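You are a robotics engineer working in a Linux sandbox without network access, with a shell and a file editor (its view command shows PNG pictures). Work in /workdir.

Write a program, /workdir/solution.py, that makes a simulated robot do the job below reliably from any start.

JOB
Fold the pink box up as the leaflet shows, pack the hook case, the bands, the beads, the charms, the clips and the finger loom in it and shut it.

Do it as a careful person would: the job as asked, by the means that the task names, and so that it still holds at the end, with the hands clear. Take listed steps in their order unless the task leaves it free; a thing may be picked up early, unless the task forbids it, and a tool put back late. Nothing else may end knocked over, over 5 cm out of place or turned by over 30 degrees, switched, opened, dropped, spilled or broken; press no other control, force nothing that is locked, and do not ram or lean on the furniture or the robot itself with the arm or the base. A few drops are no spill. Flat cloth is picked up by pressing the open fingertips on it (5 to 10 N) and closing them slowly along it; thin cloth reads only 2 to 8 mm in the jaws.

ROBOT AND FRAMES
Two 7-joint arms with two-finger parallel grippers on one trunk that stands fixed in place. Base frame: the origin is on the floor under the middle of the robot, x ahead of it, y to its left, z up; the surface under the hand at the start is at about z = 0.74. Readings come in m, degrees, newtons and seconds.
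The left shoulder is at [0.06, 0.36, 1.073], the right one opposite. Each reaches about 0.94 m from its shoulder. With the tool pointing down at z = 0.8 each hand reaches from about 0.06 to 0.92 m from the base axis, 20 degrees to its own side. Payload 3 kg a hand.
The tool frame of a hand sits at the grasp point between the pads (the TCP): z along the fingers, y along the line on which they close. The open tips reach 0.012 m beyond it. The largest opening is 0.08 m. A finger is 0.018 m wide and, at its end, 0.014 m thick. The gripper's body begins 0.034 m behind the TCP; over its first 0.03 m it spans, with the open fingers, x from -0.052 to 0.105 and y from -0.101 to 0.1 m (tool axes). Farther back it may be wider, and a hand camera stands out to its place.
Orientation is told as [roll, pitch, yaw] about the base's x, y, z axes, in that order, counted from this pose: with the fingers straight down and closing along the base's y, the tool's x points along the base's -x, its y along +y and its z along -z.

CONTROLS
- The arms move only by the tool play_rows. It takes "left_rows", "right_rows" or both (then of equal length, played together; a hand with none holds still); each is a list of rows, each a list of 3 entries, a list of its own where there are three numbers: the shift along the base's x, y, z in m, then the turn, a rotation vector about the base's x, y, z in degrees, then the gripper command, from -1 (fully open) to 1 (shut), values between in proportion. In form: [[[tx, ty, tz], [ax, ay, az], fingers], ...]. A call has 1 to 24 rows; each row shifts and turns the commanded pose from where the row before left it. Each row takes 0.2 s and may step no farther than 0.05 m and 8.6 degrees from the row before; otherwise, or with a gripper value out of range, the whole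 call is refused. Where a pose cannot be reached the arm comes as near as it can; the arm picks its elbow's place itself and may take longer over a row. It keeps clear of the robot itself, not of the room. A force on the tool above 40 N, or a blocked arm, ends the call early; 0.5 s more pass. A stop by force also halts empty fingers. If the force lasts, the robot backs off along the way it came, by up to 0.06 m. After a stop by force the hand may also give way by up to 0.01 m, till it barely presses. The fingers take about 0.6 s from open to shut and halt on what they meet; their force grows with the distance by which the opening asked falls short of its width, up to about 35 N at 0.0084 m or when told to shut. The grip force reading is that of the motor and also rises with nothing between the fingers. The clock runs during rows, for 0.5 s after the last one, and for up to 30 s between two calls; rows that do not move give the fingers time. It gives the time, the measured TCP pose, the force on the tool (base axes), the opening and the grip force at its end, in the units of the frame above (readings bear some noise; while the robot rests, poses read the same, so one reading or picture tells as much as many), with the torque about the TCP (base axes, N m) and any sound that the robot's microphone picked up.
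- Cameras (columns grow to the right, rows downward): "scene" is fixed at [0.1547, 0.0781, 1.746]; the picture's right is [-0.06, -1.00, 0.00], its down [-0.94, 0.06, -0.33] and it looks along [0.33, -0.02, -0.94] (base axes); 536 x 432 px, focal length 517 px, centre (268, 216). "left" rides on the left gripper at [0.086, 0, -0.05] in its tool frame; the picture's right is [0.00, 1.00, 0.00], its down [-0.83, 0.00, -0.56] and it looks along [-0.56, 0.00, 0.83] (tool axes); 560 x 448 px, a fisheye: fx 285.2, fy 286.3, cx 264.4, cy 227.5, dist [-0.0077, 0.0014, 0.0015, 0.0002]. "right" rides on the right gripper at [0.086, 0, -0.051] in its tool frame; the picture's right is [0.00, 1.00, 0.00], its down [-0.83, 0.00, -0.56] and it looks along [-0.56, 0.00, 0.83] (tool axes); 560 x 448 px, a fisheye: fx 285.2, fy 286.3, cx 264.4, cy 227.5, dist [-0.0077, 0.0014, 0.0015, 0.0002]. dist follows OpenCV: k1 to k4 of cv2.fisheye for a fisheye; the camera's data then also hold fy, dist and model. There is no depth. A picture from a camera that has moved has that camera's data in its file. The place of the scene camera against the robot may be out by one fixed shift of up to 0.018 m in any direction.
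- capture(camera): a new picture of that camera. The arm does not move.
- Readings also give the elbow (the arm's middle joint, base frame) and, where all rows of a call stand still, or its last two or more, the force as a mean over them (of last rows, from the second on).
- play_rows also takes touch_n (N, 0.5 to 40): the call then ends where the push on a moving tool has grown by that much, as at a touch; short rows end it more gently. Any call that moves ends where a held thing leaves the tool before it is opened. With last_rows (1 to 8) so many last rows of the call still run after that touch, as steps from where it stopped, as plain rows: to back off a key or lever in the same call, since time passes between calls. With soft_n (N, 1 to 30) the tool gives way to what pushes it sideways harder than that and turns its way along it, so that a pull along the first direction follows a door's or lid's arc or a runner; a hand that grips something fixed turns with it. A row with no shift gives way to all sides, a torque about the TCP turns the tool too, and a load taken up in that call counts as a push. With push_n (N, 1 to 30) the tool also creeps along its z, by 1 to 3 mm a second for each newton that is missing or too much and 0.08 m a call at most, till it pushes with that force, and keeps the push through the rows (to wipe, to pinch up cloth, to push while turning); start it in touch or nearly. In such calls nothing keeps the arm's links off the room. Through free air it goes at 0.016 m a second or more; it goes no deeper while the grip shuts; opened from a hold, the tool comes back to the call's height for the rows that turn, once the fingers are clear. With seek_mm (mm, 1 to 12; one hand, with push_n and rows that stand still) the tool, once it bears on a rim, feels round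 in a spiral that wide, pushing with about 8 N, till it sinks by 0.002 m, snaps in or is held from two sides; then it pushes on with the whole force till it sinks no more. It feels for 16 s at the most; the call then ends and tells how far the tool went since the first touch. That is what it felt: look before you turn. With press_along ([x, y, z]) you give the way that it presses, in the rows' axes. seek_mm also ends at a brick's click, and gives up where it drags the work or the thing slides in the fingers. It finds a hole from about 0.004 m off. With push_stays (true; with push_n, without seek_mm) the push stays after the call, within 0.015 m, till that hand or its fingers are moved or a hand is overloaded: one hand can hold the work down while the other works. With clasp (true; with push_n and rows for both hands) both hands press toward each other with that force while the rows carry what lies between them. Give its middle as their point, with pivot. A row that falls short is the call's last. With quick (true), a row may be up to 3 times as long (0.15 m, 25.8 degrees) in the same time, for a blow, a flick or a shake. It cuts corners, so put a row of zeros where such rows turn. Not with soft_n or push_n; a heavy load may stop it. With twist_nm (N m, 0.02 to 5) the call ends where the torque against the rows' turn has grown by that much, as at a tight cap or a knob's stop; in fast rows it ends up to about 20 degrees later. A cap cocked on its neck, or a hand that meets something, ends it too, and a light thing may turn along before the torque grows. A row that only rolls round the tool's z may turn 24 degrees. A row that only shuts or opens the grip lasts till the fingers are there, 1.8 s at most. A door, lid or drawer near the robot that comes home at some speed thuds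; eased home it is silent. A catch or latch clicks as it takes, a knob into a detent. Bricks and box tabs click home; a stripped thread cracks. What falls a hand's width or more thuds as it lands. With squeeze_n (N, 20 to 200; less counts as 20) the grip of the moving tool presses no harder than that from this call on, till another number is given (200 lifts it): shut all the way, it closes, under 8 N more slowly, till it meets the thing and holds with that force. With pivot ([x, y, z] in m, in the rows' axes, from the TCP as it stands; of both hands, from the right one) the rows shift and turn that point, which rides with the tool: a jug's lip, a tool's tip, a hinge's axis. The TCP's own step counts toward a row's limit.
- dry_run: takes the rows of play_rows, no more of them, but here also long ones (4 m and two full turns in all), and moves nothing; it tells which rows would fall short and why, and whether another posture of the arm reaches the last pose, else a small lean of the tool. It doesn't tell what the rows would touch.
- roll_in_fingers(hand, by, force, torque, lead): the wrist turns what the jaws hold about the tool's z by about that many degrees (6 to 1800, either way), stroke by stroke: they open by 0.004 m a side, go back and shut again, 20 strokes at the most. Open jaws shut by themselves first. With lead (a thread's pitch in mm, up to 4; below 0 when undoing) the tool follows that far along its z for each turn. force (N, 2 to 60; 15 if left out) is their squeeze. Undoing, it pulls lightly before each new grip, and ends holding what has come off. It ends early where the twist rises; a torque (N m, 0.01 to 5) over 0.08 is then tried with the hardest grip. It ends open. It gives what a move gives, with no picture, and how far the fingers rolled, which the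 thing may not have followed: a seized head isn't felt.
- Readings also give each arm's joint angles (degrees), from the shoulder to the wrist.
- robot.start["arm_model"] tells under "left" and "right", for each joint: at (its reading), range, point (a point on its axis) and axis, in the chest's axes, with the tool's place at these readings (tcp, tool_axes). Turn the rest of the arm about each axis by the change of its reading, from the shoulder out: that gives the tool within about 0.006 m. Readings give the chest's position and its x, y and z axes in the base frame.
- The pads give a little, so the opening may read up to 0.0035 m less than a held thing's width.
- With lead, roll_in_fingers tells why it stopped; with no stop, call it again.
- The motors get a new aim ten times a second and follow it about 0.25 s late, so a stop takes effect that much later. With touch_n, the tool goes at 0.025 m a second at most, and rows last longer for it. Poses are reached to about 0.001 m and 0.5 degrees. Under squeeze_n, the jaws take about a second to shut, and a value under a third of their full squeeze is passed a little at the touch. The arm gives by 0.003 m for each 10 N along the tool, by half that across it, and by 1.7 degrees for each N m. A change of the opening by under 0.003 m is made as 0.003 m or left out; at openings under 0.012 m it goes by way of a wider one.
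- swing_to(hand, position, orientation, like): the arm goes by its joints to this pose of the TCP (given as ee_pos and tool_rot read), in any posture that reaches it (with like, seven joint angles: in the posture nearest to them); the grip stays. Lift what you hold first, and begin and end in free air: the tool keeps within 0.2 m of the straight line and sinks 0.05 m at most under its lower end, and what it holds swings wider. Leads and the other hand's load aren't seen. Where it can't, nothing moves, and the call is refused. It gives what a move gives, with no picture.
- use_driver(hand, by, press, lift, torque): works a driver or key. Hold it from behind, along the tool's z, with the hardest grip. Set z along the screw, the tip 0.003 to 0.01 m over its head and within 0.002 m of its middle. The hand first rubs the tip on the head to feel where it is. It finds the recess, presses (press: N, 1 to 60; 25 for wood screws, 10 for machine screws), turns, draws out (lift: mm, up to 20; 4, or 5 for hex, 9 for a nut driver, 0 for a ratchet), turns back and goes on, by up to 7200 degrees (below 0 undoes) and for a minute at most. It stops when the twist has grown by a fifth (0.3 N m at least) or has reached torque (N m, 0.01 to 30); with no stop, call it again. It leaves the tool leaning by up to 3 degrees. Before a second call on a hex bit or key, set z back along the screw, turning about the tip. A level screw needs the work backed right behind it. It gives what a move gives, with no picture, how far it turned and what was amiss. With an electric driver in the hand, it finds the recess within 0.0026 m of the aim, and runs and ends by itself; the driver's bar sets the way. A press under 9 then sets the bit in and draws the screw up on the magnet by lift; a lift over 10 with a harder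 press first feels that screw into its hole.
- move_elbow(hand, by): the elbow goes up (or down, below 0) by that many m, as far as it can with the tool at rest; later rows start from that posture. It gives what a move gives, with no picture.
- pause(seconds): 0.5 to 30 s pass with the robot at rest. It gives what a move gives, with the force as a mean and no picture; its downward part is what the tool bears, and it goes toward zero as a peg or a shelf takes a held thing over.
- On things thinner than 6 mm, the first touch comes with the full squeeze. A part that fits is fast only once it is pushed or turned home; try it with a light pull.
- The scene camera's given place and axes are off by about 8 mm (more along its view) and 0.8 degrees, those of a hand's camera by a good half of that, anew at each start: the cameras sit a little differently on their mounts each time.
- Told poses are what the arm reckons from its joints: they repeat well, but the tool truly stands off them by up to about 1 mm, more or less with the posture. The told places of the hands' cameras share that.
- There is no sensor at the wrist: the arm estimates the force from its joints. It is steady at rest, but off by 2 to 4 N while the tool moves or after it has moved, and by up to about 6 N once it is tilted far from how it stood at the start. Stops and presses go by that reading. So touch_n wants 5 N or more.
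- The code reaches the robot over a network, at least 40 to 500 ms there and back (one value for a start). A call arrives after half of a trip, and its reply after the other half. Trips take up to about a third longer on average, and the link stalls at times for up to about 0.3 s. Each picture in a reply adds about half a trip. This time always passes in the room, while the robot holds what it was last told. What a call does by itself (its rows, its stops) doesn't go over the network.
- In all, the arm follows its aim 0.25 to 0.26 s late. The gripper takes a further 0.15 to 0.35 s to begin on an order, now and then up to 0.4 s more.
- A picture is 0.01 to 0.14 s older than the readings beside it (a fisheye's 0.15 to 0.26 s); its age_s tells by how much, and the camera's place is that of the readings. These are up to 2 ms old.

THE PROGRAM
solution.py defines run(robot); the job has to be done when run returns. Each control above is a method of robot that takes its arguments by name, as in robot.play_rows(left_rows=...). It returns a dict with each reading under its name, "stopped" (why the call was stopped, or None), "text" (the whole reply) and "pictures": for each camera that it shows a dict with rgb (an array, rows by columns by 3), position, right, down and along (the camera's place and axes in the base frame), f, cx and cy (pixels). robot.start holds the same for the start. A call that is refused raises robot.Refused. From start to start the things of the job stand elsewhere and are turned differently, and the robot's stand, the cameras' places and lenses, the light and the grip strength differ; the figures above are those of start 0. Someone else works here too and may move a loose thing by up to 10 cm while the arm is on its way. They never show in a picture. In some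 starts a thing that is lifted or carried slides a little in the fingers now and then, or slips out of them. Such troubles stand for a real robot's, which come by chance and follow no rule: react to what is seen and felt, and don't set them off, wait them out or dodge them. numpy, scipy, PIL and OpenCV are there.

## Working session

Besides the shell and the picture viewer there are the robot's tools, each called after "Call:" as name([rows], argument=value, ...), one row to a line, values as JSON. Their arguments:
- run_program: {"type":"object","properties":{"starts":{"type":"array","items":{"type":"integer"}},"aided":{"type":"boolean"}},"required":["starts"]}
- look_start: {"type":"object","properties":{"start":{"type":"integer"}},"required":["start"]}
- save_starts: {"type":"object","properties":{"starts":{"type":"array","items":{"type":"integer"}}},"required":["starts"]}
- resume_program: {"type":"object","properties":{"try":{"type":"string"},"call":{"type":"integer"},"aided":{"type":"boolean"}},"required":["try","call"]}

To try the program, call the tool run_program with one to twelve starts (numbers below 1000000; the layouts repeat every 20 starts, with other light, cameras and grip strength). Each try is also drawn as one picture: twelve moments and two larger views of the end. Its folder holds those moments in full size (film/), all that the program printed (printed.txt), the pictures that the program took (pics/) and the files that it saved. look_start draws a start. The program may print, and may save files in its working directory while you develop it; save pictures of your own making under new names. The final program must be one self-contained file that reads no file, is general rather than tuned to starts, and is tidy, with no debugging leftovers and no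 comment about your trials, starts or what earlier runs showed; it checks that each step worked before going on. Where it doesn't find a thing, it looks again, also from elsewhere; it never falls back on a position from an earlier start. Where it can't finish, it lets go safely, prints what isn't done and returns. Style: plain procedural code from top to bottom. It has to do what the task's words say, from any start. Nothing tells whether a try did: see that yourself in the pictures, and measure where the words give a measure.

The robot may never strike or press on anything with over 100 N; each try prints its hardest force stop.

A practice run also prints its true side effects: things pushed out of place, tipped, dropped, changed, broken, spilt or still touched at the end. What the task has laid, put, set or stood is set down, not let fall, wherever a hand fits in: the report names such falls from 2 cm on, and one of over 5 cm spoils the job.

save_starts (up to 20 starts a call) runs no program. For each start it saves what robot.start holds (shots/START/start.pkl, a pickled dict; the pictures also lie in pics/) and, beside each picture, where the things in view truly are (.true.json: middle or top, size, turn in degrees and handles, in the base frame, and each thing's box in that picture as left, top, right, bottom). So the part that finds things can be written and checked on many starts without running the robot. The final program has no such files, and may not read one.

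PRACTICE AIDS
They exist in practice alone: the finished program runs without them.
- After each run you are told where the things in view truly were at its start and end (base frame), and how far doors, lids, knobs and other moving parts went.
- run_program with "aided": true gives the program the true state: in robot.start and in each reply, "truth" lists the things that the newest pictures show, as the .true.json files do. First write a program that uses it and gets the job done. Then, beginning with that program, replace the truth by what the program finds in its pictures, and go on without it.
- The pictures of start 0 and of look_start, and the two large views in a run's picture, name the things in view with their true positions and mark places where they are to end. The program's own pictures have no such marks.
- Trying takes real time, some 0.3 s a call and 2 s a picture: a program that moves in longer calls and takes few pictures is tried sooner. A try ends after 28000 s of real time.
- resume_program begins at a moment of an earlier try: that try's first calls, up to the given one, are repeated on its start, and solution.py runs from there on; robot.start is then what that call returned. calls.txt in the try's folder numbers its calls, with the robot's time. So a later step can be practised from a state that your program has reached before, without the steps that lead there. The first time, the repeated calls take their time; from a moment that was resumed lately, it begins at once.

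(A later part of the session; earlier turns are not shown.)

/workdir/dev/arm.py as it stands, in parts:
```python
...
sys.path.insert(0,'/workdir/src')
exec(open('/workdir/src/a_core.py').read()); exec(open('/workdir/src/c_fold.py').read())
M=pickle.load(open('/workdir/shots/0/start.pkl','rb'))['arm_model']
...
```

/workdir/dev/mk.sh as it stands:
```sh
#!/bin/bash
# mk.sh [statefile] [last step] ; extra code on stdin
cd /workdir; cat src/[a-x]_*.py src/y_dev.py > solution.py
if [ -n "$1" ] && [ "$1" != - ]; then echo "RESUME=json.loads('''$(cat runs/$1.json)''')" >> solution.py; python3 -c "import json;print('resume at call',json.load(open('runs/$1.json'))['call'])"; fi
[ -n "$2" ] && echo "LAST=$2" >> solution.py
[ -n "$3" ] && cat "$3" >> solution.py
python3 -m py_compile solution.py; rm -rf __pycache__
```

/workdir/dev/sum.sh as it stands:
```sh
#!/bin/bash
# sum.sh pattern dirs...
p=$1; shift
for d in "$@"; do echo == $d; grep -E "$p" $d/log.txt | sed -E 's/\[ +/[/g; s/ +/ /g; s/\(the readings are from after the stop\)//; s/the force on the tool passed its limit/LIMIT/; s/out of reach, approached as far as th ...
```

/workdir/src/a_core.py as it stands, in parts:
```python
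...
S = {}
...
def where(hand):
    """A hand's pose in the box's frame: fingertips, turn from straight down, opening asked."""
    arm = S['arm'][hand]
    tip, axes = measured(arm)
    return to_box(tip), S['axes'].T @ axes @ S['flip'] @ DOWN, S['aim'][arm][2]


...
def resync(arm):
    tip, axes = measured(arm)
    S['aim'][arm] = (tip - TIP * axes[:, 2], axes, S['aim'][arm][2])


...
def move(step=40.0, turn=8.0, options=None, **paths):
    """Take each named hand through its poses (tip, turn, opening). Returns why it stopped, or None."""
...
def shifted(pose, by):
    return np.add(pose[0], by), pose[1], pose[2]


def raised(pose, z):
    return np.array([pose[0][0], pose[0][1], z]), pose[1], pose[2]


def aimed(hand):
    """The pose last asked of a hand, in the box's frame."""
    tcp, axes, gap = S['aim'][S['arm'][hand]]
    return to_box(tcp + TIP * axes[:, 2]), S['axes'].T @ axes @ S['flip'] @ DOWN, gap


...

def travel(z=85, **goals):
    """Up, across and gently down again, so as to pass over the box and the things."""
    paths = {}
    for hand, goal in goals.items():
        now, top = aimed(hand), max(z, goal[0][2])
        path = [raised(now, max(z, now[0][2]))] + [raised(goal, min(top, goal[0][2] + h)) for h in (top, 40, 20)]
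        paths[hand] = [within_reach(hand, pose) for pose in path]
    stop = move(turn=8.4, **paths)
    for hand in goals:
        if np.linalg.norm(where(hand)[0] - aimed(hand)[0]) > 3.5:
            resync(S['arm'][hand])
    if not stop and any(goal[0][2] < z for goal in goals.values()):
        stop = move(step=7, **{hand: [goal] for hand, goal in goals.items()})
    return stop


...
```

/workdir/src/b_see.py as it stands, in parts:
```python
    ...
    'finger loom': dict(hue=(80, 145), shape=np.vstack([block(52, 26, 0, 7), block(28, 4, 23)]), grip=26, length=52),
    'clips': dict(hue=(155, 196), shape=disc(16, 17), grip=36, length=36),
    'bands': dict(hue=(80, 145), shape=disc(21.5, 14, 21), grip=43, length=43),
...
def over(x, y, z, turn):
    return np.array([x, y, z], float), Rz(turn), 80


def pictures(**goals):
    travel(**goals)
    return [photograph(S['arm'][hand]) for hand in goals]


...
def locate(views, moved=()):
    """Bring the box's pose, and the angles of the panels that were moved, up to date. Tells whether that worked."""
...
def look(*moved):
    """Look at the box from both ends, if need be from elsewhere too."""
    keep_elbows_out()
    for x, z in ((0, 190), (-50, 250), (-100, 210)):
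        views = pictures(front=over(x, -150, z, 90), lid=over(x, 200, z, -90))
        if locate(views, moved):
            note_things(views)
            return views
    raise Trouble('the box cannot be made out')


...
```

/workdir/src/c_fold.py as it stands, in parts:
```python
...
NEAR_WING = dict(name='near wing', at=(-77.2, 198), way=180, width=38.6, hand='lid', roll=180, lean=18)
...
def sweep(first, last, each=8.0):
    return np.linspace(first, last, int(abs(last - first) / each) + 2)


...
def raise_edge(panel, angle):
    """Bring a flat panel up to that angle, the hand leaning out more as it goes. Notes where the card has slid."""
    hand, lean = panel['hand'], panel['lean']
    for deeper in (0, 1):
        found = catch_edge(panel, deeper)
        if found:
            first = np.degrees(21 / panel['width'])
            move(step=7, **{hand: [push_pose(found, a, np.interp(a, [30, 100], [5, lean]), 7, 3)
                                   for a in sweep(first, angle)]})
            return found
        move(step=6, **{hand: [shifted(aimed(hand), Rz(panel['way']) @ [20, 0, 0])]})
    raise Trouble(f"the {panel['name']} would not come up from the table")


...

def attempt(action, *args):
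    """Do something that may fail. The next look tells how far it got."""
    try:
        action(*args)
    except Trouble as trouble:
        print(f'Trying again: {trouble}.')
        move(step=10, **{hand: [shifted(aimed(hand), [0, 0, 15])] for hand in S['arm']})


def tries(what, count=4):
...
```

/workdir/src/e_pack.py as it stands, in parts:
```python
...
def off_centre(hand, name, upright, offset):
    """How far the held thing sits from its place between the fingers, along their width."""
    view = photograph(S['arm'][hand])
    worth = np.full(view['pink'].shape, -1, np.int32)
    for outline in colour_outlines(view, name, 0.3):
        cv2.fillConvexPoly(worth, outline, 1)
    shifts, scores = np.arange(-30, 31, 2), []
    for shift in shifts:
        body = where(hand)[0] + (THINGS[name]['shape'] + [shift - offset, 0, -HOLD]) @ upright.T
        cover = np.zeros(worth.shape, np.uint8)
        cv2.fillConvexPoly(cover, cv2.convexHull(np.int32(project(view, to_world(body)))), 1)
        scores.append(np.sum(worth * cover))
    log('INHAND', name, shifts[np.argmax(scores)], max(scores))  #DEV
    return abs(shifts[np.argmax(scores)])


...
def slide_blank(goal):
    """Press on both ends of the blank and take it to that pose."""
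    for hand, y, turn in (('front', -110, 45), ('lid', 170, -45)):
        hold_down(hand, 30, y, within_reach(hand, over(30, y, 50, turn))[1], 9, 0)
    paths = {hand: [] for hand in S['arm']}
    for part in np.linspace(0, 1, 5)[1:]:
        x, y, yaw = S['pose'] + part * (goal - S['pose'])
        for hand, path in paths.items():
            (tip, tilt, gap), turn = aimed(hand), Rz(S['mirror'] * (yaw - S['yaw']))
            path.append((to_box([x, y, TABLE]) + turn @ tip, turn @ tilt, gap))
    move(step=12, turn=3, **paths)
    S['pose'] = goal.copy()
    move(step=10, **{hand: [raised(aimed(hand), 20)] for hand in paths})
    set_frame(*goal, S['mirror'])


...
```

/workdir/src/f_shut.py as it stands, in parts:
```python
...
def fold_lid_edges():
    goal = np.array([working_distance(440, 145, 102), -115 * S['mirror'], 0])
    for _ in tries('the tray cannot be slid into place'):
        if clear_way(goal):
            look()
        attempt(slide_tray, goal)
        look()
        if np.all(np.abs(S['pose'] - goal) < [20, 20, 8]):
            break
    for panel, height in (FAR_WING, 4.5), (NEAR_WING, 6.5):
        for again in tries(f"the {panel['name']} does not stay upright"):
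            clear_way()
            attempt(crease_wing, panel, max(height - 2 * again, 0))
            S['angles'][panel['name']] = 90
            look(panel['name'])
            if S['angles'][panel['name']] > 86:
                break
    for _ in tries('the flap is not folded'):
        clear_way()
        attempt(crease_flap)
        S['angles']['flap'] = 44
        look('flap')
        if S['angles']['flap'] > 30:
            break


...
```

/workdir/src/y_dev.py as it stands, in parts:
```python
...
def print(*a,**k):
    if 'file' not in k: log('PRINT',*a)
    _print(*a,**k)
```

```bash
cd /workdir; f(){ sed -E 's/\[ +/[/g; s/ +/ /g; s/\(the readings are from after the stop\)//; s/; the commanded pose[^]]*//' | cut -c1-160; }; grep -E "^\[(22[2-9]|23[0-6])\]" runs/076_start212/log.txt | f;  grep -E "^\[(25[0-9]|26[0-3])\]" runs/076_start210/log.txt | f; python3 - <<'E'
import json
for run,ns in (('076_start212',range(232,237)),('076_start210',range(259,264))):
    for l in open(f'runs/{run}/joints.txt'):
        r=json.loads(l)
        if r['n'] in ns: print(r['n'],r['left_tool_rot'],r['left_joint angles'],r['left_wrist_force'])
E
```

```text
[222] hold_down<pin_beside f[35.7 197.1 6.3] F[-7 -7 26] g69 |[0 0 2] -0 0
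[223] travel<catch_edge l[-132.1 197.5 27.1] F[0 1 -1] g20 |[0 1 2] -0 0
[224] travel<catch_edge l[-131.9 197.1 7.4] F[0 1 0] g20 |[0 1 2] -0 0
[225] catch_edge<raise_edge l[-132. 197.5 2. ] F[-2 4 6] g19 |[0 1 2] -0 0
[226] catch_edge<raise_edge l[-132. 197.5 2. ] F[-2 4 6] g19 |[0 1 2] -0 0
[227] catch_edge<raise_edge l[-124.8 196.8 2.2] F[-11 2 5] g20 |[1 1 2] -0 0
[228] catch_edge<raise_edge l[-123.1 196.4 2.1] F[-14 3 6] g19 |[2 1 2] -0 0
[229] catch_edge<raise_edge l[-122.4 196.6 2.8] F[-11 0 1] g20 |[3 1 2] -0 0
[230] catch_edge<raise_edge l[-121. 197.1 7.9] F[-12 -1 -2] g20 newi=8 |[4 1 2] -0 0
[231] catch_edge<raise_edge l[-121. 197. 7.9] F[-12 0 -2] g20 newi=8 |[4 1 2] -0 0
[232] catch_edge<raise_edge l[-115.8 197.5 10.2] F[-16 1 0] g20 newi=19 |[5 1 2] -0 0
[233] raise_edge<crease_wing l[-77.7 198.6 25. ] F[-6 1 0] g20 newi=93 |[6 1 2] -0 0
[234] crease_wing<attempt l[-47.5 198.5 8.9] F[-3 2 8] g20 newi=172 |[6 1 2] -0 0
[235] wait<crease_wing newi=172 |[6 1 2] -0 0
[236] crease_wing<attempt l[-87. 198.5 24.5] F[0 2 0] g20 newi=98 |[6 1 2] -0 0
[250] hold_down<pin_beside f[36. 197.2 6.2] F[-7 -5 25] g69 |[1 -1 2] -0 0
[251] travel<catch_edge l[-133.3 196.7 28.2] F[2 -1 0] g20 |[1 -1 2] -0 0
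[252] travel<catch_edge l[-133.5 197.1 8.1] F[1 0 0] g20 |[1 -1 2] -0 0
[253] catch_edge<raise_edge l[-133. 196.6 1.3] F[1 1 2] g20 |[1 -1 2] -0 0
[254] catch_edge<raise_edge l[-133.4 196.4 1.3] F[1 1 2] g20 |[1 -1 2] -0 0
[255] catch_edge<raise_edge l[-124.1 196.6 1.7] F[-8 -1 3] g20 |[2 0 2] -0 0
[256] catch_edge<raise_edge l[-123.2 196.4 1.6] F[-11 0 4] g20 |[3 0 2] -0 0
[257] catch_edge<raise_edge l[-122. 196.5 7.5] F[-7 -1 -3] g20 newi=7 |[4 0 2] -0 0
[258] catch_edge<raise_edge l[-121.1 196.9 8.7] F[-9 -1 -2] g20 newi=9 |[4 0 2] -0 0
[259] catch_edge<raise_edge l[-116.3 197.7 9. ] F[-12 1 -4] g20 newi=18 |[5 0 2] -0 0
[260] raise_edge<crease_wing l[-78.4 197.6 31.2] F[-4 -3 1] g20 newi=94 |[5 0 2] -0 0
[261] crease_wing<attempt l[-49.4 197. 13.4] F[-7 0 6] g20 newi=156 |[5 0 2] -0 0
[262] wait<crease_wing newi=156 |[5 0 2] -0 0
[263] crease_wing<attempt l[-87.3 198.2 30.2] F[2 -1 -1] g20 newi=89 |[5 0 2] -0 0
232 [-0.7, -7.4, 0.3] [-32.9, 51.5, 59.9, 138.9, -91.1, 43.4, 99.1] [-15.7, 1.4, 0.3]
233 [-0.7, -20.9, 0.1] [-31.5, 47.8, 59.7, 138.4, -106.0, 44.3, 111.0] [-5.7, 1.3, -0.1]
234 [-0.5, -20.8, 0.3] [-29.1, 51.2, 56.2, 133.1, -106.7, 44.0, 108.4] [-3.4, 1.8, 7.9]
235 [-0.5, -20.8, 0.3] [-29.1, 51.2, 56.2, 133.1, -106.6, 44.0, 108.4] [-3.9, 1.9, 7.9]
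236 [-0.5, -20.9, 0.3] [-31.4, 47.3, 60.0, 139.6, -106.4, 44.7, 112.6] [0.1, 1.6, -0.1]
259 [0.0, -4.7, -0.1] [-42.8, 68.1, 69.4, 150.0, -101.4, 62.2, 107.2] [-12.3, 1.1, -4.1]
260 [0.0, -17.6, -0.1] [-42.9, 63.6, 72.6, 151.2, -110.3, 64.5, 113.5] [-3.7, -3.2, 0.7]
261 [-0.1, -18.7, 0.0] [-41.2, 65.4, 68.9, 146.9, -113.7, 63.5, 112.0] [-6.9, -0.3, 5.6]
262 [-0.1, -18.7, 0.0] [-41.2, 65.3, 68.9, 146.9, -113.7, 63.5, 112.0] [-6.8, -0.3, 5.4]
263 [0.0, -17.9, -0.1] [-42.8, 63.8, 72.6, 152.2, -111.1, 65.3, 114.8] [2.5, -1.1, -0.6]
```

```bash
cd /workdir; python3 - <<'E'
def sub(p,a,b,n=1):
    s=open(p).read(); assert s.count(a)>=1,(p,a); open(p,'w').write(s.replace(a,b) if n==0 else s.replace(a,b,n))
sub('src/a_core.py','''def travel(z=85, **goals):
    """Up, across and gently down again, so as to pass over the box and the things."""
    paths = {}
''','''def unload(*hands):
    """Take the weight off those of the hands that press down; slowly, since a sudden start jolts them."""
    eased = {hand: [raised(aimed(hand), where(hand)[0][2] + 2)] for hand in hands if where(hand)[0][2] > aimed(hand)[0][2] + 2.5}
    if eased:
        move(step=3.5, **eased)


def travel(z=85, **goals):
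    """Up, across and gently down again, so as to pass over the box and the things."""
    unload(*goals)
    paths = {}
''')
sub('src/c_fold.py','''    try:
        action(*args)
    except Trouble as trouble:
        print(f'Trying again: {trouble}.')
        move(step=10, **{hand: [shifted(aimed(hand), [0, 0, 15])] for hand in S['arm']})
''','''    try:
        return action(*args, **named)
    except Trouble as trouble:
        print(f'Trying again: {trouble}.')
        move(step=3.5, **{hand: [shifted(aimed(hand), [0, 0, 15])] for hand in S['arm']})
        return None
''')
sub('src/c_fold.py','def attempt(action, *args):','def attempt(action, *args, **named):')
sub('src/c_fold.py','''                                   for a in sweep(first, angle)]})
''','''                                   for a in sweep(first, angle)]})
            resync(S['arm'][hand])
''')
sub('src/b_see.py','''        views = pictures(front=over(x, -150, z, 90), lid=over(x, 200, z, -90))
        if locate(views, moved):''','''        views = attempt(pictures, front=over(x, -150, z, 90), lid=over(x, 200, z, -90))
        if views and locate(views, moved):''')
sub('src/b_see.py',"hue=(155, 196)","hue=(150, 196)")
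sub('src/e_pack.py','''    move(step=12, turn=3, **paths)
    S['pose'] = goal.copy()
    move(step=10, **{hand: [raised(aimed(hand), 20)] for hand in paths})
''','''    move(step=4.5, turn=1.2, **paths)
    S['pose'] = goal.copy()
    move(step=4, **{hand: [raised(aimed(hand), 12)] for hand in paths})
''')
sub('src/e_pack.py','''along their width."""''','''along their width; 0 where it shows too poorly."""''')
sub('src/e_pack.py',"    return abs(shifts[np.argmax(scores)])","    return abs(shifts[np.argmax(scores)]) if max(scores) > 500 else 0")
sub('src/f_shut.py',"(NEAR_WING, 6.5)","(NEAR_WING, 5.5)")
E
dev/mk.sh
```

```text
(no output)
```

Call:
run_program(starts=[231,233,244,227,232,220], aided=true)

```text
start 231: the program ran to its end; ended at 805 s after 409 calls; force stops 0; side effects: none; picture: runs/080_start231/film.png
truly, at the start (base frame, m): pink box middle [0.469, 0.062, 0.741], turned 3.0 degrees; hook case middle [0.543, -0.232, 0.748], turned 6.0 degrees; pink box inside top [0.469, 0.064, 0.743], turned 3.0 degrees; bands middle [0.449, 0.45, 0.75], turned -4.0 degrees; beads middle [0.518, 0.435, 0.75], turned -13.0 degrees; charms middle [0.607, 0.283, 0.75], turned -148.0 degrees; clips middle [0.537, -0.327, 0.748], turned -137.0 degrees; finger loom middle [0.454, -0.431, 0.751], turned 179.0 degrees; pink box right lid wing middle [0.554, 0.255, 0.741], turned to 0.0 degrees (shut 90.0, open 0.0); pink box inner wall middle [0.477, -0.086, 0.741], turned to 0.0 degrees (shut 90.0, open 0.0); pink box wall top middle [0.476, -0.06, 0.741], turned to -0.0 degrees (shut 90.0, open 0.0); pink box front wall middle [0.474, -0.033, 0.741], turned to -0.0 degrees (shut 90.0, open 0.0); pink box lid flap middle [0.455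, 0.332, 0.741], turned to 0.0 degrees (shut 90.0, open 0.0); pink box right front ear middle [0.579, -0.03, 0.741], turned to -0.0 degrees (shut 90.0, open 0.0); pink box lid middle [0.46, 0.247, 0.741], turned to -0.0 degrees (shut 90.0, open 0.0); pink box right back ear middle [0.569, 0.162, 0.741], turned to 0.0 degrees (shut 90.0, open 0.0)
truly, at the end (base frame, m): pink box middle [0.437, -0.116, 0.741], turned -1.0 degrees; pink box inside top [0.437, -0.114, 0.743], turned -1.0 degrees; pink box wall top middle [0.436, -0.184, 0.789], turned to 87.9 degrees (shut 90.0, open 0.0); pink box front wall middle [0.436, -0.188, 0.765], turned to 89.4 degrees (shut 90.0, open 0.0); pink box inner wall middle [0.436, -0.181, 0.766], turned to 91.2 degrees (shut 90.0, open 0.0); pink box lid middle [0.437, -0.109, 0.786], turned to 94.5 degrees (shut 90.0, open 0.0); pink box right side middle [0.518, -0.117, 0.765], turned to 89.6 degrees (shut 90.0, open 0.0); pink box left side middle [0.355, -0.115, 0.765], turned to 89.6 degrees (shut 90.0, open 0.0); pink box left lid wing middle [0.36, -0.11, 0.768], turned to 91.4 degrees (shut 90.0, open 0.0); pink box back wall middle [0.437, -0.043, 0.765], turned to 87.5 degrees (shut 90.0, open 0.0); pink box left back ear middle [0.382, -0.047, 0.765], turned to 89.5 degrees (shut 90.0, open 0.0)
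truly, parts that move: pink box right lid wing turns from 90 (shut) to 0 (open) degrees: 0 at the start, 0 to 165.6 on the way, 93.2 at the end; pink box inner wall turns from 90 (shut) to 0 (open) degrees: 0 at the start, 0 to 105 on the way, 91.2 at the end; pink box wall top turns from 90 (shut) to 0 (open) degrees: -0 at the start, -0.2 to 98 on the way, 87.9 at the end; pink box front wall turns from 90 (shut) to 0 (open) degrees: -0 at the start, -0.2 to 91.1 on the way, 89.4 at the end; pink box lid flap turns from 90 (shut) to 0 (open) degrees: 0 at the start, 0 to 103.8 on the way, 85.2 at the end; pink box right front ear turns from 90 (shut) to 0 (open) degrees: -0 at the start, -24.1 to 143.2 on the way, 89.6 at the end; pink box lid turns from 90 (shut) to 0 (open) degrees: -0 at the start, -0 to 94.5 on the way, 94.5 at the end; pink box right back ear turns from 90 (shut) to 0 (open) degrees: 0 at the start, -24.5 to 162.9 on the way, 89.5 at the end
The box is folded, packed and shut.

start 233: the program ran to its end; ended at 767 s after 391 calls; force stops 0; side effects: none; picture: runs/080_start233/film.png
truly, at the start (base frame, m): pink box middle [0.454, 0.003, 0.741], turned -6.0 degrees; hook case middle [0.366, -0.397, 0.748], turned -105.0 degrees; pink box inside top [0.455, 0.004, 0.743], turned -6.0 degrees; bands middle [0.482, 0.34, 0.75], turned 52.0 degrees; beads middle [0.611, 0.271, 0.75], turned 169.0 degrees; charms middle [0.682, 0.299, 0.75], turned 8.0 degrees; clips middle [0.546, -0.229, 0.748], turned -97.0 degrees; finger loom middle [0.451, -0.35, 0.751], turned 93.0 degrees; pink box lid flap middle [0.484, 0.272, 0.741], turned to 0.0 degrees (shut 90.0, open 0.0); pink box lid middle [0.474, 0.187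, 0.741], turned to -0.0 degrees (shut 90.0, open 0.0); pink box right lid wing middle [0.569, 0.18, 0.741], turned to 0.0 degrees (shut 90.0, open 0.0); pink box left lid wing middle [0.38, 0.2, 0.741], turned to 0.0 degrees (shut 90.0, open 0.0); pink box back wall middle [0.465, 0.098, 0.741], turned to -0.0 degrees (shut 90.0, open 0.0); pink box inner wall middle [0.438, -0.145, 0.741], turned to 0.0 degrees (shut 90.0, open 0.0); pink box wall top middle [0.441, -0.119, 0.741], turned to -0.0 degrees (shut 90.0, open 0.0); pink box right front ear middle [0.548, -0.105, 0.741], turned to -0.0 degrees (shut 90.0, open 0.0)
truly, at the end (base frame, m): pink box middle [0.439, -0.115, 0.741], turned 0.0 degrees; pink box inside top [0.439, -0.113, 0.743], turned 0.0 degrees; pink box wall top middle [0.439, -0.183, 0.789], turned to 88.1 degrees (shut 90.0, open 0.0); pink box front wall middle [0.439, -0.187, 0.765], turned to 89.4 degrees (shut 90.0, open 0.0); pink box inner wall middle [0.439, -0.179, 0.766], turned to 91.0 degrees (shut 90.0, open 0.0); pink box lid flap middle [0.439, -0.175, 0.768], turned to 86.2 degrees (shut 90.0, open 0.0); pink box lid middle [0.439, -0.108, 0.788], turned to 93.4 degrees (shut 90.0, open 0.0); pink box right lid wing middle [0.514, -0.11, 0.77], turned to 94.6 degrees (shut 90.0, open 0.0); pink box right side middle [0.521, -0.114, 0.765], turned to 89.3 degrees (shut 90.0, open 0.0); pink box left side middle [0.357, -0.115, 0.765], turned to 89.3 degrees (shut 90.0, open 0.0); pink box left lid wing middle [0.362, -0.111, 0.77], turned to 90.5 degrees (shut 90.0, open 0.0); pink box back wall middle [0.438, -0.042, 0.765], turned to 87.4 degrees (shut 90.0, open 0.0); pink box left back ear middle [0.383, -0.047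, 0.765], turned to 89.4 degrees (shut 90.0, open 0.0)
truly, parts that move: pink box lid flap turns from 90 (shut) to 0 (open) degrees: 0 at the start, 0 to 102.2 on the way, 86.2 at the end; pink box lid turns from 90 (shut) to 0 (open) degrees: -0 at the start, -0 to 93.4 on the way, 93.4 at the end; pink box right lid wing turns from 90 (shut) to 0 (open) degrees: 0 at the start, 0 to 167.4 on the way, 94.6 at the end; pink box left lid wing turns from 90 (shut) to 0 (open) degrees: 0 at the start, 0 to 159.1 on the way, 90.5 at the end; pink box back wall turns from 90 (shut) to 0 (open) degrees: -0 at the start, -0.2 to 90.6 on the way, 87.4 at the end; pink box inner wall turns from 90 (shut) to 0 (open) degrees: 0 at the start, 0 to 107.8 on the way, 91 at the end; pink box wall top turns from 90 (shut) to 0 (open) degrees: -0 at the start, -0.2 to 98.2 on the way, 88.1 at the end; pink box right front ear turns from 90 (shut) to 0 (open) degrees: -0 at the start, -24 to 143.9 on the way, 89.6 at the end
The box is folded, packed and shut.

start 244: the program ran to its end; ended at 747 s after 419 calls; force stops 0; side effects: none; picture: runs/080_start244/film.png
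truly, at the start (base frame, m): pink box middle [0.613, -0.043, 0.741], turned 1.0 degrees; hook case middle [0.611, -0.378, 0.748], turned -31.0 degrees; pink box inside top [0.613, -0.041, 0.743], turned 1.0 degrees; bands middle [0.606, 0.394, 0.75], turned 0.0 degrees; beads middle [0.71, 0.258, 0.75], turned -158.0 degrees; charms middle [0.503, 0.26, 0.75], turned -152.0 degrees; clips middle [0.519, -0.261, 0.748], turned -126.0 degrees; finger loom middle [0.516, -0.342, 0.751], turned -174.0 degrees; pink box lid flap middle [0.607, 0.227, 0.741], turned to 0.0 degrees (shut 90.0, open 0.0); pink box lid middle [0.609, 0.142, 0.741], turned to -0.0 degrees (shut 90.0, open 0.0); pink box inner wall middle [0.617, -0.192, 0.741], turned to 0.0 degrees (shut 90.0, open 0.0); pink box right lid wing middle [0.704, 0.147, 0.741], turned to 0.0 degrees (shut 90.0, open 0.0); pink box wall top middle [0.616, -0.165, 0.741], turned to -0.0 degrees (shut 90.0, open 0.0); pink box front wall middle [0.616, -0.138, 0.741], turned to -0.0 degrees (shut 90.0, open 0.0); pink box left lid wing middle [0.514, 0.143, 0.741], turned to 0.0 degrees (shut 90.0, open 0.0); pink box left front ear middle [0.511, -0.143, 0.741], turned to -0.0 degrees (shut 90.0, open 0.0)
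truly, at the end (base frame, m): pink box middle [0.586, -0.115, 0.741], turned 1.0 degrees; pink box inside top [0.586, -0.113, 0.743], turned 1.0 degrees; pink box wall top middle [0.587, -0.183, 0.789], turned to 88.2 degrees (shut 90.0, open 0.0); pink box front wall middle [0.587, -0.186, 0.765], turned to 89.4 degrees (shut 90.0, open 0.0); pink box inner wall middle [0.587, -0.179, 0.766], turned to 90.9 degrees (shut 90.0, open 0.0); pink box lid flap middle [0.587, -0.175, 0.768], turned to 86.2 degrees (shut 90.0, open 0.0); pink box left side middle [0.504, -0.116, 0.765], turned to 89.3 degrees (shut 90.0, open 0.0); pink box left lid wing middle [0.509, -0.112, 0.77], turned to 89.3 degrees (shut 90.0, open 0.0); pink box lid middle [0.586, -0.108, 0.788], turned to 93.4 degrees (shut 90.0, open 0.0); pink box left back ear middle [0.529, -0.047, 0.765], turned to 89.4 degrees (shut 90.0, open 0.0); pink box right side middle [0.668, -0.113, 0.765], turned to 89.3 degrees (shut 90.0, open 0.0); pink box back wall middle [0.584, -0.042, 0.765], turned to 87.4 degrees (shut 90.0, open 0.0)
truly, parts that move: pink box lid flap turns from 90 (shut) to 0 (open) degrees: 0 at the start, 0 to 103.1 on the way, 86.2 at the end; pink box lid turns from 90 (shut) to 0 (open) degrees: -0 at the start, -0 to 93.4 on the way, 93.4 at the end; pink box inner wall turns from 90 (shut) to 0 (open) degrees: 0 at the start, 0 to 106.9 on the way, 90.9 at the end; pink box right lid wing turns from 90 (shut) to 0 (open) degrees: 0 at the start, 0 to 166.1 on the way, 94 at the end; pink box wall top turns from 90 (shut) to 0 (open) degrees: -0 at the start, -0.3 to 97.8 on the way, 88.2 at the end; pink box front wall turns from 90 (shut) to 0 (open) degrees: -0 at the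 start, -0 to 91 on the way, 89.4 at the end; pink box left lid wing turns from 90 (shut) to 0 (open) degrees: 0 at the start, 0 to 157.8 on the way, 89.3 at the end; pink box left front ear turns from 90 (shut) to 0 (open) degrees: -0 at the start, -25.8 to 145.4 on the way, 89.6 at the end
The box is folded, packed and shut.

start 227: the program ran to its end; ended at 726 s after 426 calls; force stops 0; side effects: none; picture: runs/080_start227/film.png
truly, at the start (base frame, m): pink box middle [0.417, -0.03, 0.741], turned -7.0 degrees; hook case middle [0.51, -0.269, 0.748], turned 162.0 degrees; pink box inside top [0.418, -0.028, 0.743], turned -7.0 degrees; bands middle [0.278, 0.28, 0.75], turned 161.0 degrees; beads middle [0.457, 0.384, 0.75], turned -170.0 degrees; charms middle [0.366, 0.335, 0.75], turned -110.0 degrees; clips middle [0.28, -0.238, 0.748], turned 170.0 degrees; finger loom middle [0.356, -0.253, 0.751], turned 25.0 degrees; pink box right lid wing middle [0.533, 0.146, 0.741], turned to 0.0 degrees (shut 90.0, open 0.0); leaflet middle [0.765, 0.106, 0.873], turned -99.0 degrees; pink box lid flap middle [0.448, 0.239, 0.741], turned to 0.0 degrees (shut 90.0, open 0.0); pink box lid middle [0.439, 0.154, 0.741], turned to -0.0 degrees (shut 90.0, open 0.0); pink box right back ear middle [0.533, 0.052, 0.741], turned to 0.0 degrees (shut 90.0, open 0.0); pink box right front ear middle [0.511, -0.139, 0.741], turned to -0.0 degrees (shut 90.0, open 0.0); pink box back wall middle [0.428, 0.065, 0.741], turned to -0.0 degrees (shut 90.0, open 0.0); pink box left lid wing middle [0.345, 0.168, 0.741], turned to 0.0 degrees (shut 90.0, open 0.0)
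truly, at the end (base frame, m): pink box middle [0.441, -0.119, 0.741], turned 0.0 degrees; pink box inside top [0.441, -0.117, 0.743], turned 0.0 degrees; pink box wall top middle [0.441, -0.188, 0.789], turned to 89.1 degrees (shut 90.0, open 0.0); pink box front wall middle [0.441, -0.191, 0.765], turned to 89.4 degrees (shut 90.0, open 0.0); pink box inner wall middle [0.441, -0.184, 0.765], turned to 90.0 degrees (shut 90.0, open 0.0); pink box lid flap middle [0.441, -0.179, 0.768], turned to 86.2 degrees (shut 90.0, open 0.0); pink box lid middle [0.441, -0.112, 0.788], turned to 93.4 degrees (shut 90.0, open 0.0); pink box right lid wing middle [0.516, -0.114, 0.77], turned to 94.0 degrees (shut 90.0, open 0.0); pink box right side middle [0.523, -0.119, 0.765], turned to 89.3 degrees (shut 90.0, open 0.0); pink box left lid wing middle [0.364, -0.115, 0.77], turned to 90.1 degrees (shut 90.0, open 0.0); pink box left side middle [0.359, -0.119, 0.765], turned to 89.3 degrees (shut 90.0, open 0.0); pink box back wall middle [0.44, -0.046, 0.765], turned to 87.4 degrees (shut 90.0, open 0.0); pink box left back ear middle [0.385, -0.051, 0.765], turned to 89.4 degrees (shut 90.0, open 0.0); leaflet middle [0.765, 0.106, 0.873], turned -99.0 degrees
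truly, parts that move: pink box right lid wing turns from 90 (shut) to 0 (open) degrees: 0 at the start, 0 to 167 on the way, 94 at the end; pink box lid flap turns from 90 (shut) to 0 (open) degrees: 0 at the start, 0 to 103.1 on the way, 86.2 at the end; pink box lid turns from 90 (shut) to 0 (open) degrees: -0 at the start, -0.1 to 93.4 on the way, 93.4 at the end; pink box right back ear turns from 90 (shut) to 0 (open) degrees: 0 at the start, -25.7 to 162.8 on the way, 89.4 at the end; pink box right front ear turns from 90 (shut) to 0 (open) degrees: -0 at the start, -25.2 to 143.7 on the way, 89.6 at the end; pink box back wall turns from 90 (shut) to 0 (open) degrees: -0 at the start, -1.2 to 90.6 on the way, 87.4 at the end; pink box left lid wing turns from 90 (shut) to 0 (open) degrees: 0 at the start, 0 to 159.4 on the way, 90.1 at the end; pink box left back ear turns from 90 (shut) to 0 (open) degrees: 0 at the start, -30.8 to 160.8 on the way, 89.4 at the end
The box is folded, packed and shut.

start 232: the program ran to its end; ended at 743 s after 414 calls; force stops 0; side effects: none; picture: runs/080_start232/film.png
truly, at the start (base frame, m): pink box middle [0.508, 0.004, 0.741], turned -17.0 degrees; hook case middle [0.713, -0.298, 0.748], turned 46.0 degrees; pink box inside top [0.508, 0.005, 0.743], turned -17.0 degrees; bands middle [0.755, 0.349, 0.75], turned 77.0 degrees; beads middle [0.466, 0.424, 0.75], turned -154.0 degrees; charms middle [0.544, 0.371, 0.75], turned 101.0 degrees; clips middle [0.599, -0.288, 0.748], turned 88.0 degrees; finger loom middle [0.506, -0.229, 0.751], turned -167.0 degrees; pink box lid flap middle [0.585, 0.263, 0.741], turned to 0.0 degrees (shut 90.0, open 0.0); pink box lid middle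 [0.561, 0.181, 0.741], turned to -0.0 degrees (shut 90.0, open 0.0); pink box right front ear middle [0.58, -0.12, 0.741], turned to -0.0 degrees (shut 90.0, open 0.0); pink box left lid wing middle [0.471, 0.211, 0.741], turned to 0.0 degrees (shut 90.0, open 0.0); pink box inner wall middle [0.465, -0.139, 0.741], turned to 0.0 degrees (shut 90.0, open 0.0); pink box wall top middle [0.473, -0.113, 0.741], turned to -0.0 degrees (shut 90.0, open 0.0); pink box front wall middle [0.48, -0.088, 0.741], turned to -0.0 degrees (shut 90.0, open 0.0); pink box right lid wing middle [0.652, 0.157, 0.741], turned to 0.0 degrees (shut 90.0, open 0.0)
truly, at the end (base frame, m): pink box middle [0.541, -0.116, 0.741], turned 0.0 degrees; pink box inside top [0.541, -0.114, 0.743], turned 0.0 degrees; pink box wall top middle [0.541, -0.184, 0.789], turned to 84.5 degrees (shut 90.0, open 0.0); pink box front wall middle [0.541, -0.188, 0.765], turned to 89.4 degrees (shut 90.0, open 0.0); pink box inner wall middle [0.541, -0.18, 0.766], turned to 94.6 degrees (shut 90.0, open 0.0); pink box lid flap middle [0.541, -0.176, 0.768], turned to 86.2 degrees (shut 90.0, open 0.0); pink box left side middle [0.459, -0.116, 0.765], turned to 89.3 degrees (shut 90.0, open 0.0); pink box left lid wing middle [0.464, -0.112, 0.77], turned to 90.5 degrees (shut 90.0, open 0.0); pink box lid middle [0.541, -0.109, 0.788], turned to 93.4 degrees (shut 90.0, open 0.0); pink box right side middle [0.622, -0.115, 0.765], turned to 89.3 degrees (shut 90.0, open 0.0); pink box left back ear middle [0.485, -0.048, 0.765], turned to 89.5 degrees (shut 90.0, open 0.0); pink box back wall middle [0.54, -0.043, 0.765], turned to 87.4 degrees (shut 90.0, open 0.0)
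truly, parts that move: pink box lid flap turns from 90 (shut) to 0 (open) degrees: 0 at the start, 0 to 103.9 on the way, 86.2 at the end; pink box lid turns from 90 (shut) to 0 (open) degrees: -0 at the start, -0 to 93.4 on the way, 93.4 at the end; pink box right front ear turns from 90 (shut) to 0 (open) degrees: -0 at the start, -20.2 to 145.7 on the way, 89.6 at the end; pink box left lid wing turns from 90 (shut) to 0 (open) degrees: 0 at the start, 0 to 160.4 on the way, 90.5 at the end; pink box inner wall turns from 90 (shut) to 0 (open) degrees: 0 at the start, 0 to 110.3 on the way, 94.6 at the end; pink box wall top turns from 90 (shut) to 0 (open) degrees: -0 at the start, -0.3 to 86.3 on the way, 84.5 at the end; pink box front wall turns from 90 (shut) to 0 (open) degrees: -0 at the start, -0 to 91.3 on the way, 89.4 at the end; pink box right lid wing turns from 90 (shut) to 0 (open) degrees: 0 at the start, 0 to 164.4 on the way, 92.7 at the end
The box is folded, packed and shut.

start 220: the program ran to its end; ended at 860 s after 402 calls; force stops 0; side effects: none; picture: runs/080_start220/film.png
truly, at the start (base frame, m): pink box middle [0.547, -0.035, 0.741], turned -3.0 degrees; hook case middle [0.468, -0.328, 0.748], turned 177.0 degrees; pink box inside top [0.547, -0.034, 0.743], turned -3.0 degrees; bands middle [0.43, 0.358, 0.75], turned -51.0 degrees; beads middle [0.73, 0.337, 0.75], turned 147.0 degrees; charms middle [0.5, 0.336, 0.75], turned 171.0 degrees; clips middle [0.497, -0.255, 0.748], turned -115.0 degrees; finger loom middle [0.58, -0.271, 0.751], turned -18.0 degrees; pink box lid flap middle [0.563, 0.235, 0.741], turned to 0.0 degrees (shut 90.0, open 0.0); pink box inner wall middle [0.538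, -0.184, 0.741], turned to 0.0 degrees (shut 90.0, open 0.0); pink box wall top middle [0.54, -0.157, 0.741], turned to -0.0 degrees (shut 90.0, open 0.0); pink box front wall middle [0.541, -0.13, 0.741], turned to -0.0 degrees (shut 90.0, open 0.0); pink box right front ear middle [0.646, -0.139, 0.741], turned to -0.0 degrees (shut 90.0, open 0.0); pink box right lid wing middle [0.653, 0.147, 0.741], turned to 0.0 degrees (shut 90.0, open 0.0); pink box lid middle [0.558, 0.15, 0.741], turned to 0.0 degrees (shut 90.0, open 0.0); pink box left front ear middle [0.436, -0.126, 0.741], turned to -0.0 degrees (shut 90.0, open 0.0)
truly, at the end (base frame, m): pink box middle [0.538, -0.115, 0.741], turned 0.0 degrees; pink box inside top [0.538, -0.114, 0.743], turned 0.0 degrees; pink box wall top middle [0.538, -0.184, 0.789], turned to 88.6 degrees (shut 90.0, open 0.0); pink box front wall middle [0.538, -0.187, 0.765], turned to 89.4 degrees (shut 90.0, open 0.0); pink box inner wall middle [0.538, -0.18, 0.766], turned to 90.6 degrees (shut 90.0, open 0.0); pink box lid flap middle [0.538, -0.176, 0.768], turned to 86.3 degrees (shut 90.0, open 0.0); pink box left side middle [0.457, -0.115, 0.765], turned to 89.3 degrees (shut 90.0, open 0.0); pink box left lid wing middle [0.461, -0.11, 0.77], turned to 87.7 degrees (shut 90.0, open 0.0); pink box lid middle [0.538, -0.108, 0.788], turned to 93.3 degrees (shut 90.0, open 0.0); pink box right side middle [0.62, -0.116, 0.765], turned to 89.3 degrees (shut 90.0, open 0.0); pink box left back ear middle [0.484, -0.046, 0.765], turned to 89.5 degrees (shut 90.0, open 0.0); pink box back wall middle [0.539, -0.043, 0.765], turned to 87.4 degrees (shut 90.0, open 0.0)
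truly, parts that move: pink box lid flap turns from 90 (shut) to 0 (open) degrees: 0 at the start, 0 to 101 on the way, 86.3 at the end; pink box inner wall turns from 90 (shut) to 0 (open) degrees: 0 at the start, 0 to 107.8 on the way, 90.6 at the end; pink box wall top turns from 90 (shut) to 0 (open) degrees: -0 at the start, -0.3 to 98.3 on the way, 88.6 at the end; pink box front wall turns from 90 (shut) to 0 (open) degrees: -0 at the start, -0 to 90.9 on the way, 89.4 at the end; pink box right front ear turns from 90 (shut) to 0 (open) degrees: -0 at the start, -19.7 to 143.3 on the way, 89.6 at the end; pink box right lid wing turns from 90 (shut) to 0 (open) degrees: 0 at the start, 0 to 167 on the way, 95.4 at the end; pink box lid turns from 90 (shut) to 0 (open) degrees: 0 at the start, 0 to 93.3 on the way, 93.3 at the end; pink box left front ear turns from 90 (shut) to 0 (open) degrees: -0 at the start, -27.3 to 148.9 on the way, 89.6 at the end
The box is folded, packed and shut.
```

```bash
cd /workdir; dev/sum.sh "PLACE|PRINT|END|MOVED|TILT|SHIFTED|passed its limit|out of reach" runs/080_*
```

```text
== runs/080_start220
PLACE [534. -35. 0.] edge 384.0 leaflet [769.2 -183.5 798.5 235.5] mirror 1
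PRINT The box is folded, packed and shut.
END t=860 fasi=89 nesi=89 fafrea=90 nefrea=90 fabaea=89 nebaea=90 frwa=89 wato=89 inwa=91 bawa=87 li=93 fawi=95 newi=88 fl=86
== runs/080_start227
PLACE [430 -35 0] edge 236.0 leaflet [638.5 -85.4 704.2 329.4] mirror 1
[271] THING charms err [-1.2 -0.3] 0 floor 0 SHIFTED [-60.1 6.7]
PRINT The box is folded, packed and shut.
END t=726 fasi=89 nesi=89 fafrea=90 nefrea=90 fabaea=89 nebaea=89 frwa=89 wato=89 inwa=90 bawa=87 li=93 fawi=94 newi=90 fl=86
== runs/080_start231
PLACE [436. -35. 0.] edge 286.0 leaflet [664.5 -120.6 801.2 276.6] mirror 1
PRINT The box is folded, packed and shut.
END t=804 fasi=90 nesi=90 fafrea=90 nefrea=90 fabaea=90 nebaea=90 frwa=89 wato=88 inwa=91 bawa=88 li=94 fawi=93 newi=91 fl=85
== runs/080_start232
PLACE [538. -35. 0.] edge 388.0 leaflet [780.2 -223.9 794.8 195.9] mirror 1
PRINT The box is folded, packed and shut.
END t=743 fasi=89 nesi=89 fafrea=90 nefrea=90 fabaea=90 nebaea=90 frwa=89 wato=84 inwa=95 bawa=87 li=93 fawi=93 newi=90 fl=86
== runs/080_start233
PLACE [436. -35. 0.] edge 286.0 leaflet [634.4 -235.9 750.1 167.9] mirror 1
[333] THING hook case err [-0.1 1. ] 1 floor 0 SHIFTED [25. -52.]
PRINT The box is folded, packed and shut.
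END t=766 fasi=89 nesi=89 fafrea=90 nefrea=90 fabaea=89 nebaea=89 frwa=89 wato=88 inwa=91 bawa=87 li=93 fawi=95 newi=90 fl=86
== runs/080_start244
PLACE [549. -35. 0.] edge 434.0 leaflet [753.2 -292.8 797.1 124.8] mirror 1
[23] THING beads err [-1.1 0.1] 0 floor 0 SHIFTED [63.3 -16.8]
PRINT The box is folded, packed and shut.
END t=747 fasi=89 nesi=89 fafrea=90 nefrea=90 fabaea=89 nebaea=89 frwa=89 wato=88 inwa=91 bawa=87 li=93 fawi=94 newi=89 fl=86
```

```bash
cd /workdir; grep -B7 -A16 "slipped out" runs/072_start201/log.txt | sed -E 's/\[ +/[/g; s/ +/ /g; s/; the commanded pose[^]]*//' | cut -c1-170; grep -E "roll_front|rock_home|lock_front" runs/080_start232/log.txt | sed -E 's/\[ +/[/g; s/ +/ /g; s/; the commanded pose[^]]*//; s/fafrea/E/; s/nefrea/E/' | cut -c1-150 | tail -14; grep -c rock_home runs/080*/log.txt
```

```text
[351] THING hook case err [0.6 1.1] 0 floor 0
[352] close_on<attempt f[108.5 -244.6 30.4] F[2 2 0] g42 |[-1 0 1] -0 0
[353] close_on<attempt f[108.1 -245.2 5.7] F[1 1 1] g42 |[-1 0 1] -0 0
[354] grip<close_on f[108.1 -245.3 5.8] F[1 0 2] g19 |[-1 0 1] -0 0
[355] cap right |[-1 0 1] -0 0
INHAND hook case 2 9943
[356] travel<lift_to f[39.9 -68.1 69. ] F[1 0 0] g0 ['stopped in row 7 (right hand): the held thing left the tool] |[-1 0 1] -0 0
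PRINT The hook case slipped out of the fingers.
[357] travel<pictures f[-0.3 -150.4 189.4] F[0 1 -1] g80 l[-0.2 199.7 190.3] F[-1 1 -2] g80 |[-1 0 1] -0 0
[358] cap right |[-1 0 1] -0 0
[359] cap left |[-1 0 1] -0 0
[359] SEEN [537.8 -113.8 0.2] 0.86 err [0.8 0.2] 0.2 
[360] travel<pictures f[25.7 0. 150.3] F[1 1 -1] g80 l[-86.3 483.4 170.5] F[1 -1 0] g60 |[-1 0 1] -0 0
[361] cap right |[-1 0 1] -0 0
[362] cap left |[-1 0 1] -0 0
PACKED charms True [46.7 -30.8 3. ] 114 True
PACKED bands True [-44.2 -32.2 3. ] 40 True
PACKED beads True [1.9 -30.9 3. ] 0 True
PACKED finger loom True [39.2 21.5 3. ] 1 True
PACKED clips True [-39.1 17.5 3. ] 175 True
[363] travel<pictures f[59.8 -126. 114.9] F[1 1 0] g40 |[-1 0 1] -0 0
[364] cap right |[-1 0 1] -0 0
[364] THING hook case err [-0. 0.7] -0 floor 0
[365] close_on<attempt f[60.2 -125.4 29.3] F[0 2 0] g40 |[-1 0 1] -0 0
[170] roll_front<attempt f[-0.5 -57.7 19.3] F[0 -1 1] g33 ['stopped in row 7 (right hand): the held thing left the tool] E=92 E=92 frwa=90 wato=62 inw
[171] roll_front<attempt f[0.7 -57.7 10.7] F[0 2 2] g29 E=89 E=89 frwa=88 wato=69 inwa=86 |[1 2 1] 0 0
[172] roll_front<attempt f[-0.2 -66.1 9. ] F[0 3 0] g13 E=90 E=90 frwa=90 wato=69 inwa=105 |[0 1 2] 0 0
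[173] roll_front<attempt f[-0.6 -68.5 8.6] F[0 4 0] g9 E=90 E=90 frwa=90 wato=70 inwa=110 |[0 0 2] 0 0
[174] grip<roll_front f[-0.6 -68.6 8.6] F[0 3 0] g9 E=90 E=90 frwa=90 wato=70 inwa=110 |[0 0 2] 0 0
[175] rock_home<roll_front f[-0.5 -68.5 8.4] F[-5 -2 20] g9 E=90 E=90 frwa=90 wato=70 inwa=110 |[0 0 1] 0 0
[176] rock_home<roll_front f[0.2 -67.9 6.8] F[-4 -2 20] g9 E=90 E=90 frwa=90 wato=70 inwa=110 |[0 1 2] 0 0
[177] rock_home<roll_front f[0.6 -68. 5.6] F[-3 -2 20] g9 E=90 E=90 frwa=90 wato=77 inwa=103 |[0 1 2] -1 0
[178] rock_home<roll_front f[0.7 -66.9 4.8] F[-1 -1 20] g9 ['heard: click, click'] E=90 E=90 frwa=90 wato=81 inwa=99 |[1 2 2] -1 0
[179] rock_home<roll_front f[0.2 -67.4 4.9] F[2 3 3] g9 E=90 E=90 frwa=90 wato=81 inwa=99 |[0 2 2] -1 0
[180] grip<roll_front f[0.3 -67.4 4.9] F[2 0 0] g25 E=90 E=90 frwa=90 wato=80 inwa=99 |[0 2 2] -1 0
[181] travel<lock_front f[-0.3 -65.6 75.5] F[1 1 2] g60 E=90 E=90 frwa=90 wato=80 inwa=99 |[1 1 2] -1 0
[182] travel<lock_front f[-0.5 -65.6 55.4] F[0 1 1] g60 E=90 E=90 frwa=90 wato=80 inwa=99 |[1 1 2] -1 0
[183] lock_front<attempt f[-1. -64.5 50.7] F[-1 1 4] g60 ["stopped in row 6 (right hand): the force on the tool changed by as much as was asked] E=90 
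runs/080_start220/log.txt:2
runs/080_start227/log.txt:2
runs/080_start231/log.txt:2
runs/080_start232/log.txt:5
runs/080_start233/log.txt:2
runs/080_start244/log.txt:2
```

```bash
cd /workdir; ls; wc -l src/*; cat dev/mk.sh; cat dev/sum.sh; cat dev/last.sh; ls runs | tail -5
```

```text
dev
pics
runs
shots
solution.py
src
start0
view
  232 src/a_core.py
  493 src/b_see.py
  301 src/c_fold.py
  293 src/e_pack.py
  174 src/f_shut.py
   35 src/g_main.py
   62 src/y_dev.py
 1590 total
#!/bin/bash
# mk.sh [statefile] [last step] ; extra code on stdin
cd /workdir; cat src/[a-x]_*.py src/y_dev.py > solution.py
if [ -n "$1" ] && [ "$1" != - ]; then echo "RESUME=json.loads('''$(cat runs/$1.json)''')" >> solution.py; python3 -c "import json;print('resume at call',json.load(open('runs/$1.json'))['call'])"; fi
[ -n "$2" ] && echo "LAST=$2" >> solution.py
[ -n "$3" ] && cat "$3" >> solution.py
python3 -m py_compile solution.py; rm -rf __pycache__
#!/bin/bash
# sum.sh pattern dirs...
p=$1; shift
for d in "$@"; do echo == $d; grep -E "$p" $d/log.txt | sed -E 's/\[ +/[/g; s/ +/ /g; s/\(the readings are from after the stop\)//; s/the force on the tool passed its limit/LIMIT/; s/out of reach, approached as far as the arm can/OOR/; s/; the commanded pose.*//' | cut -c1-210 | grep -v "Trying again: a hand" | head -${N:-50}; done
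#!/bin/bash
d=${1:-$(ls -d /workdir/runs/* | sort -V | tail -1)}; echo $d
grep -v -P "^\[[0-9]+\] (travel|wait) [^']*$" $d/log.txt | sed -E 's/\[ +/[/g; s/ +/ /g; s/\. / /g; s/\.\]/]/g' | cut -c1-250; ls $d/pics | grep png | grep -v 000_ | tr '\n' ' '
080_start227
080_start231
080_start232
080_start233
080_start244
```

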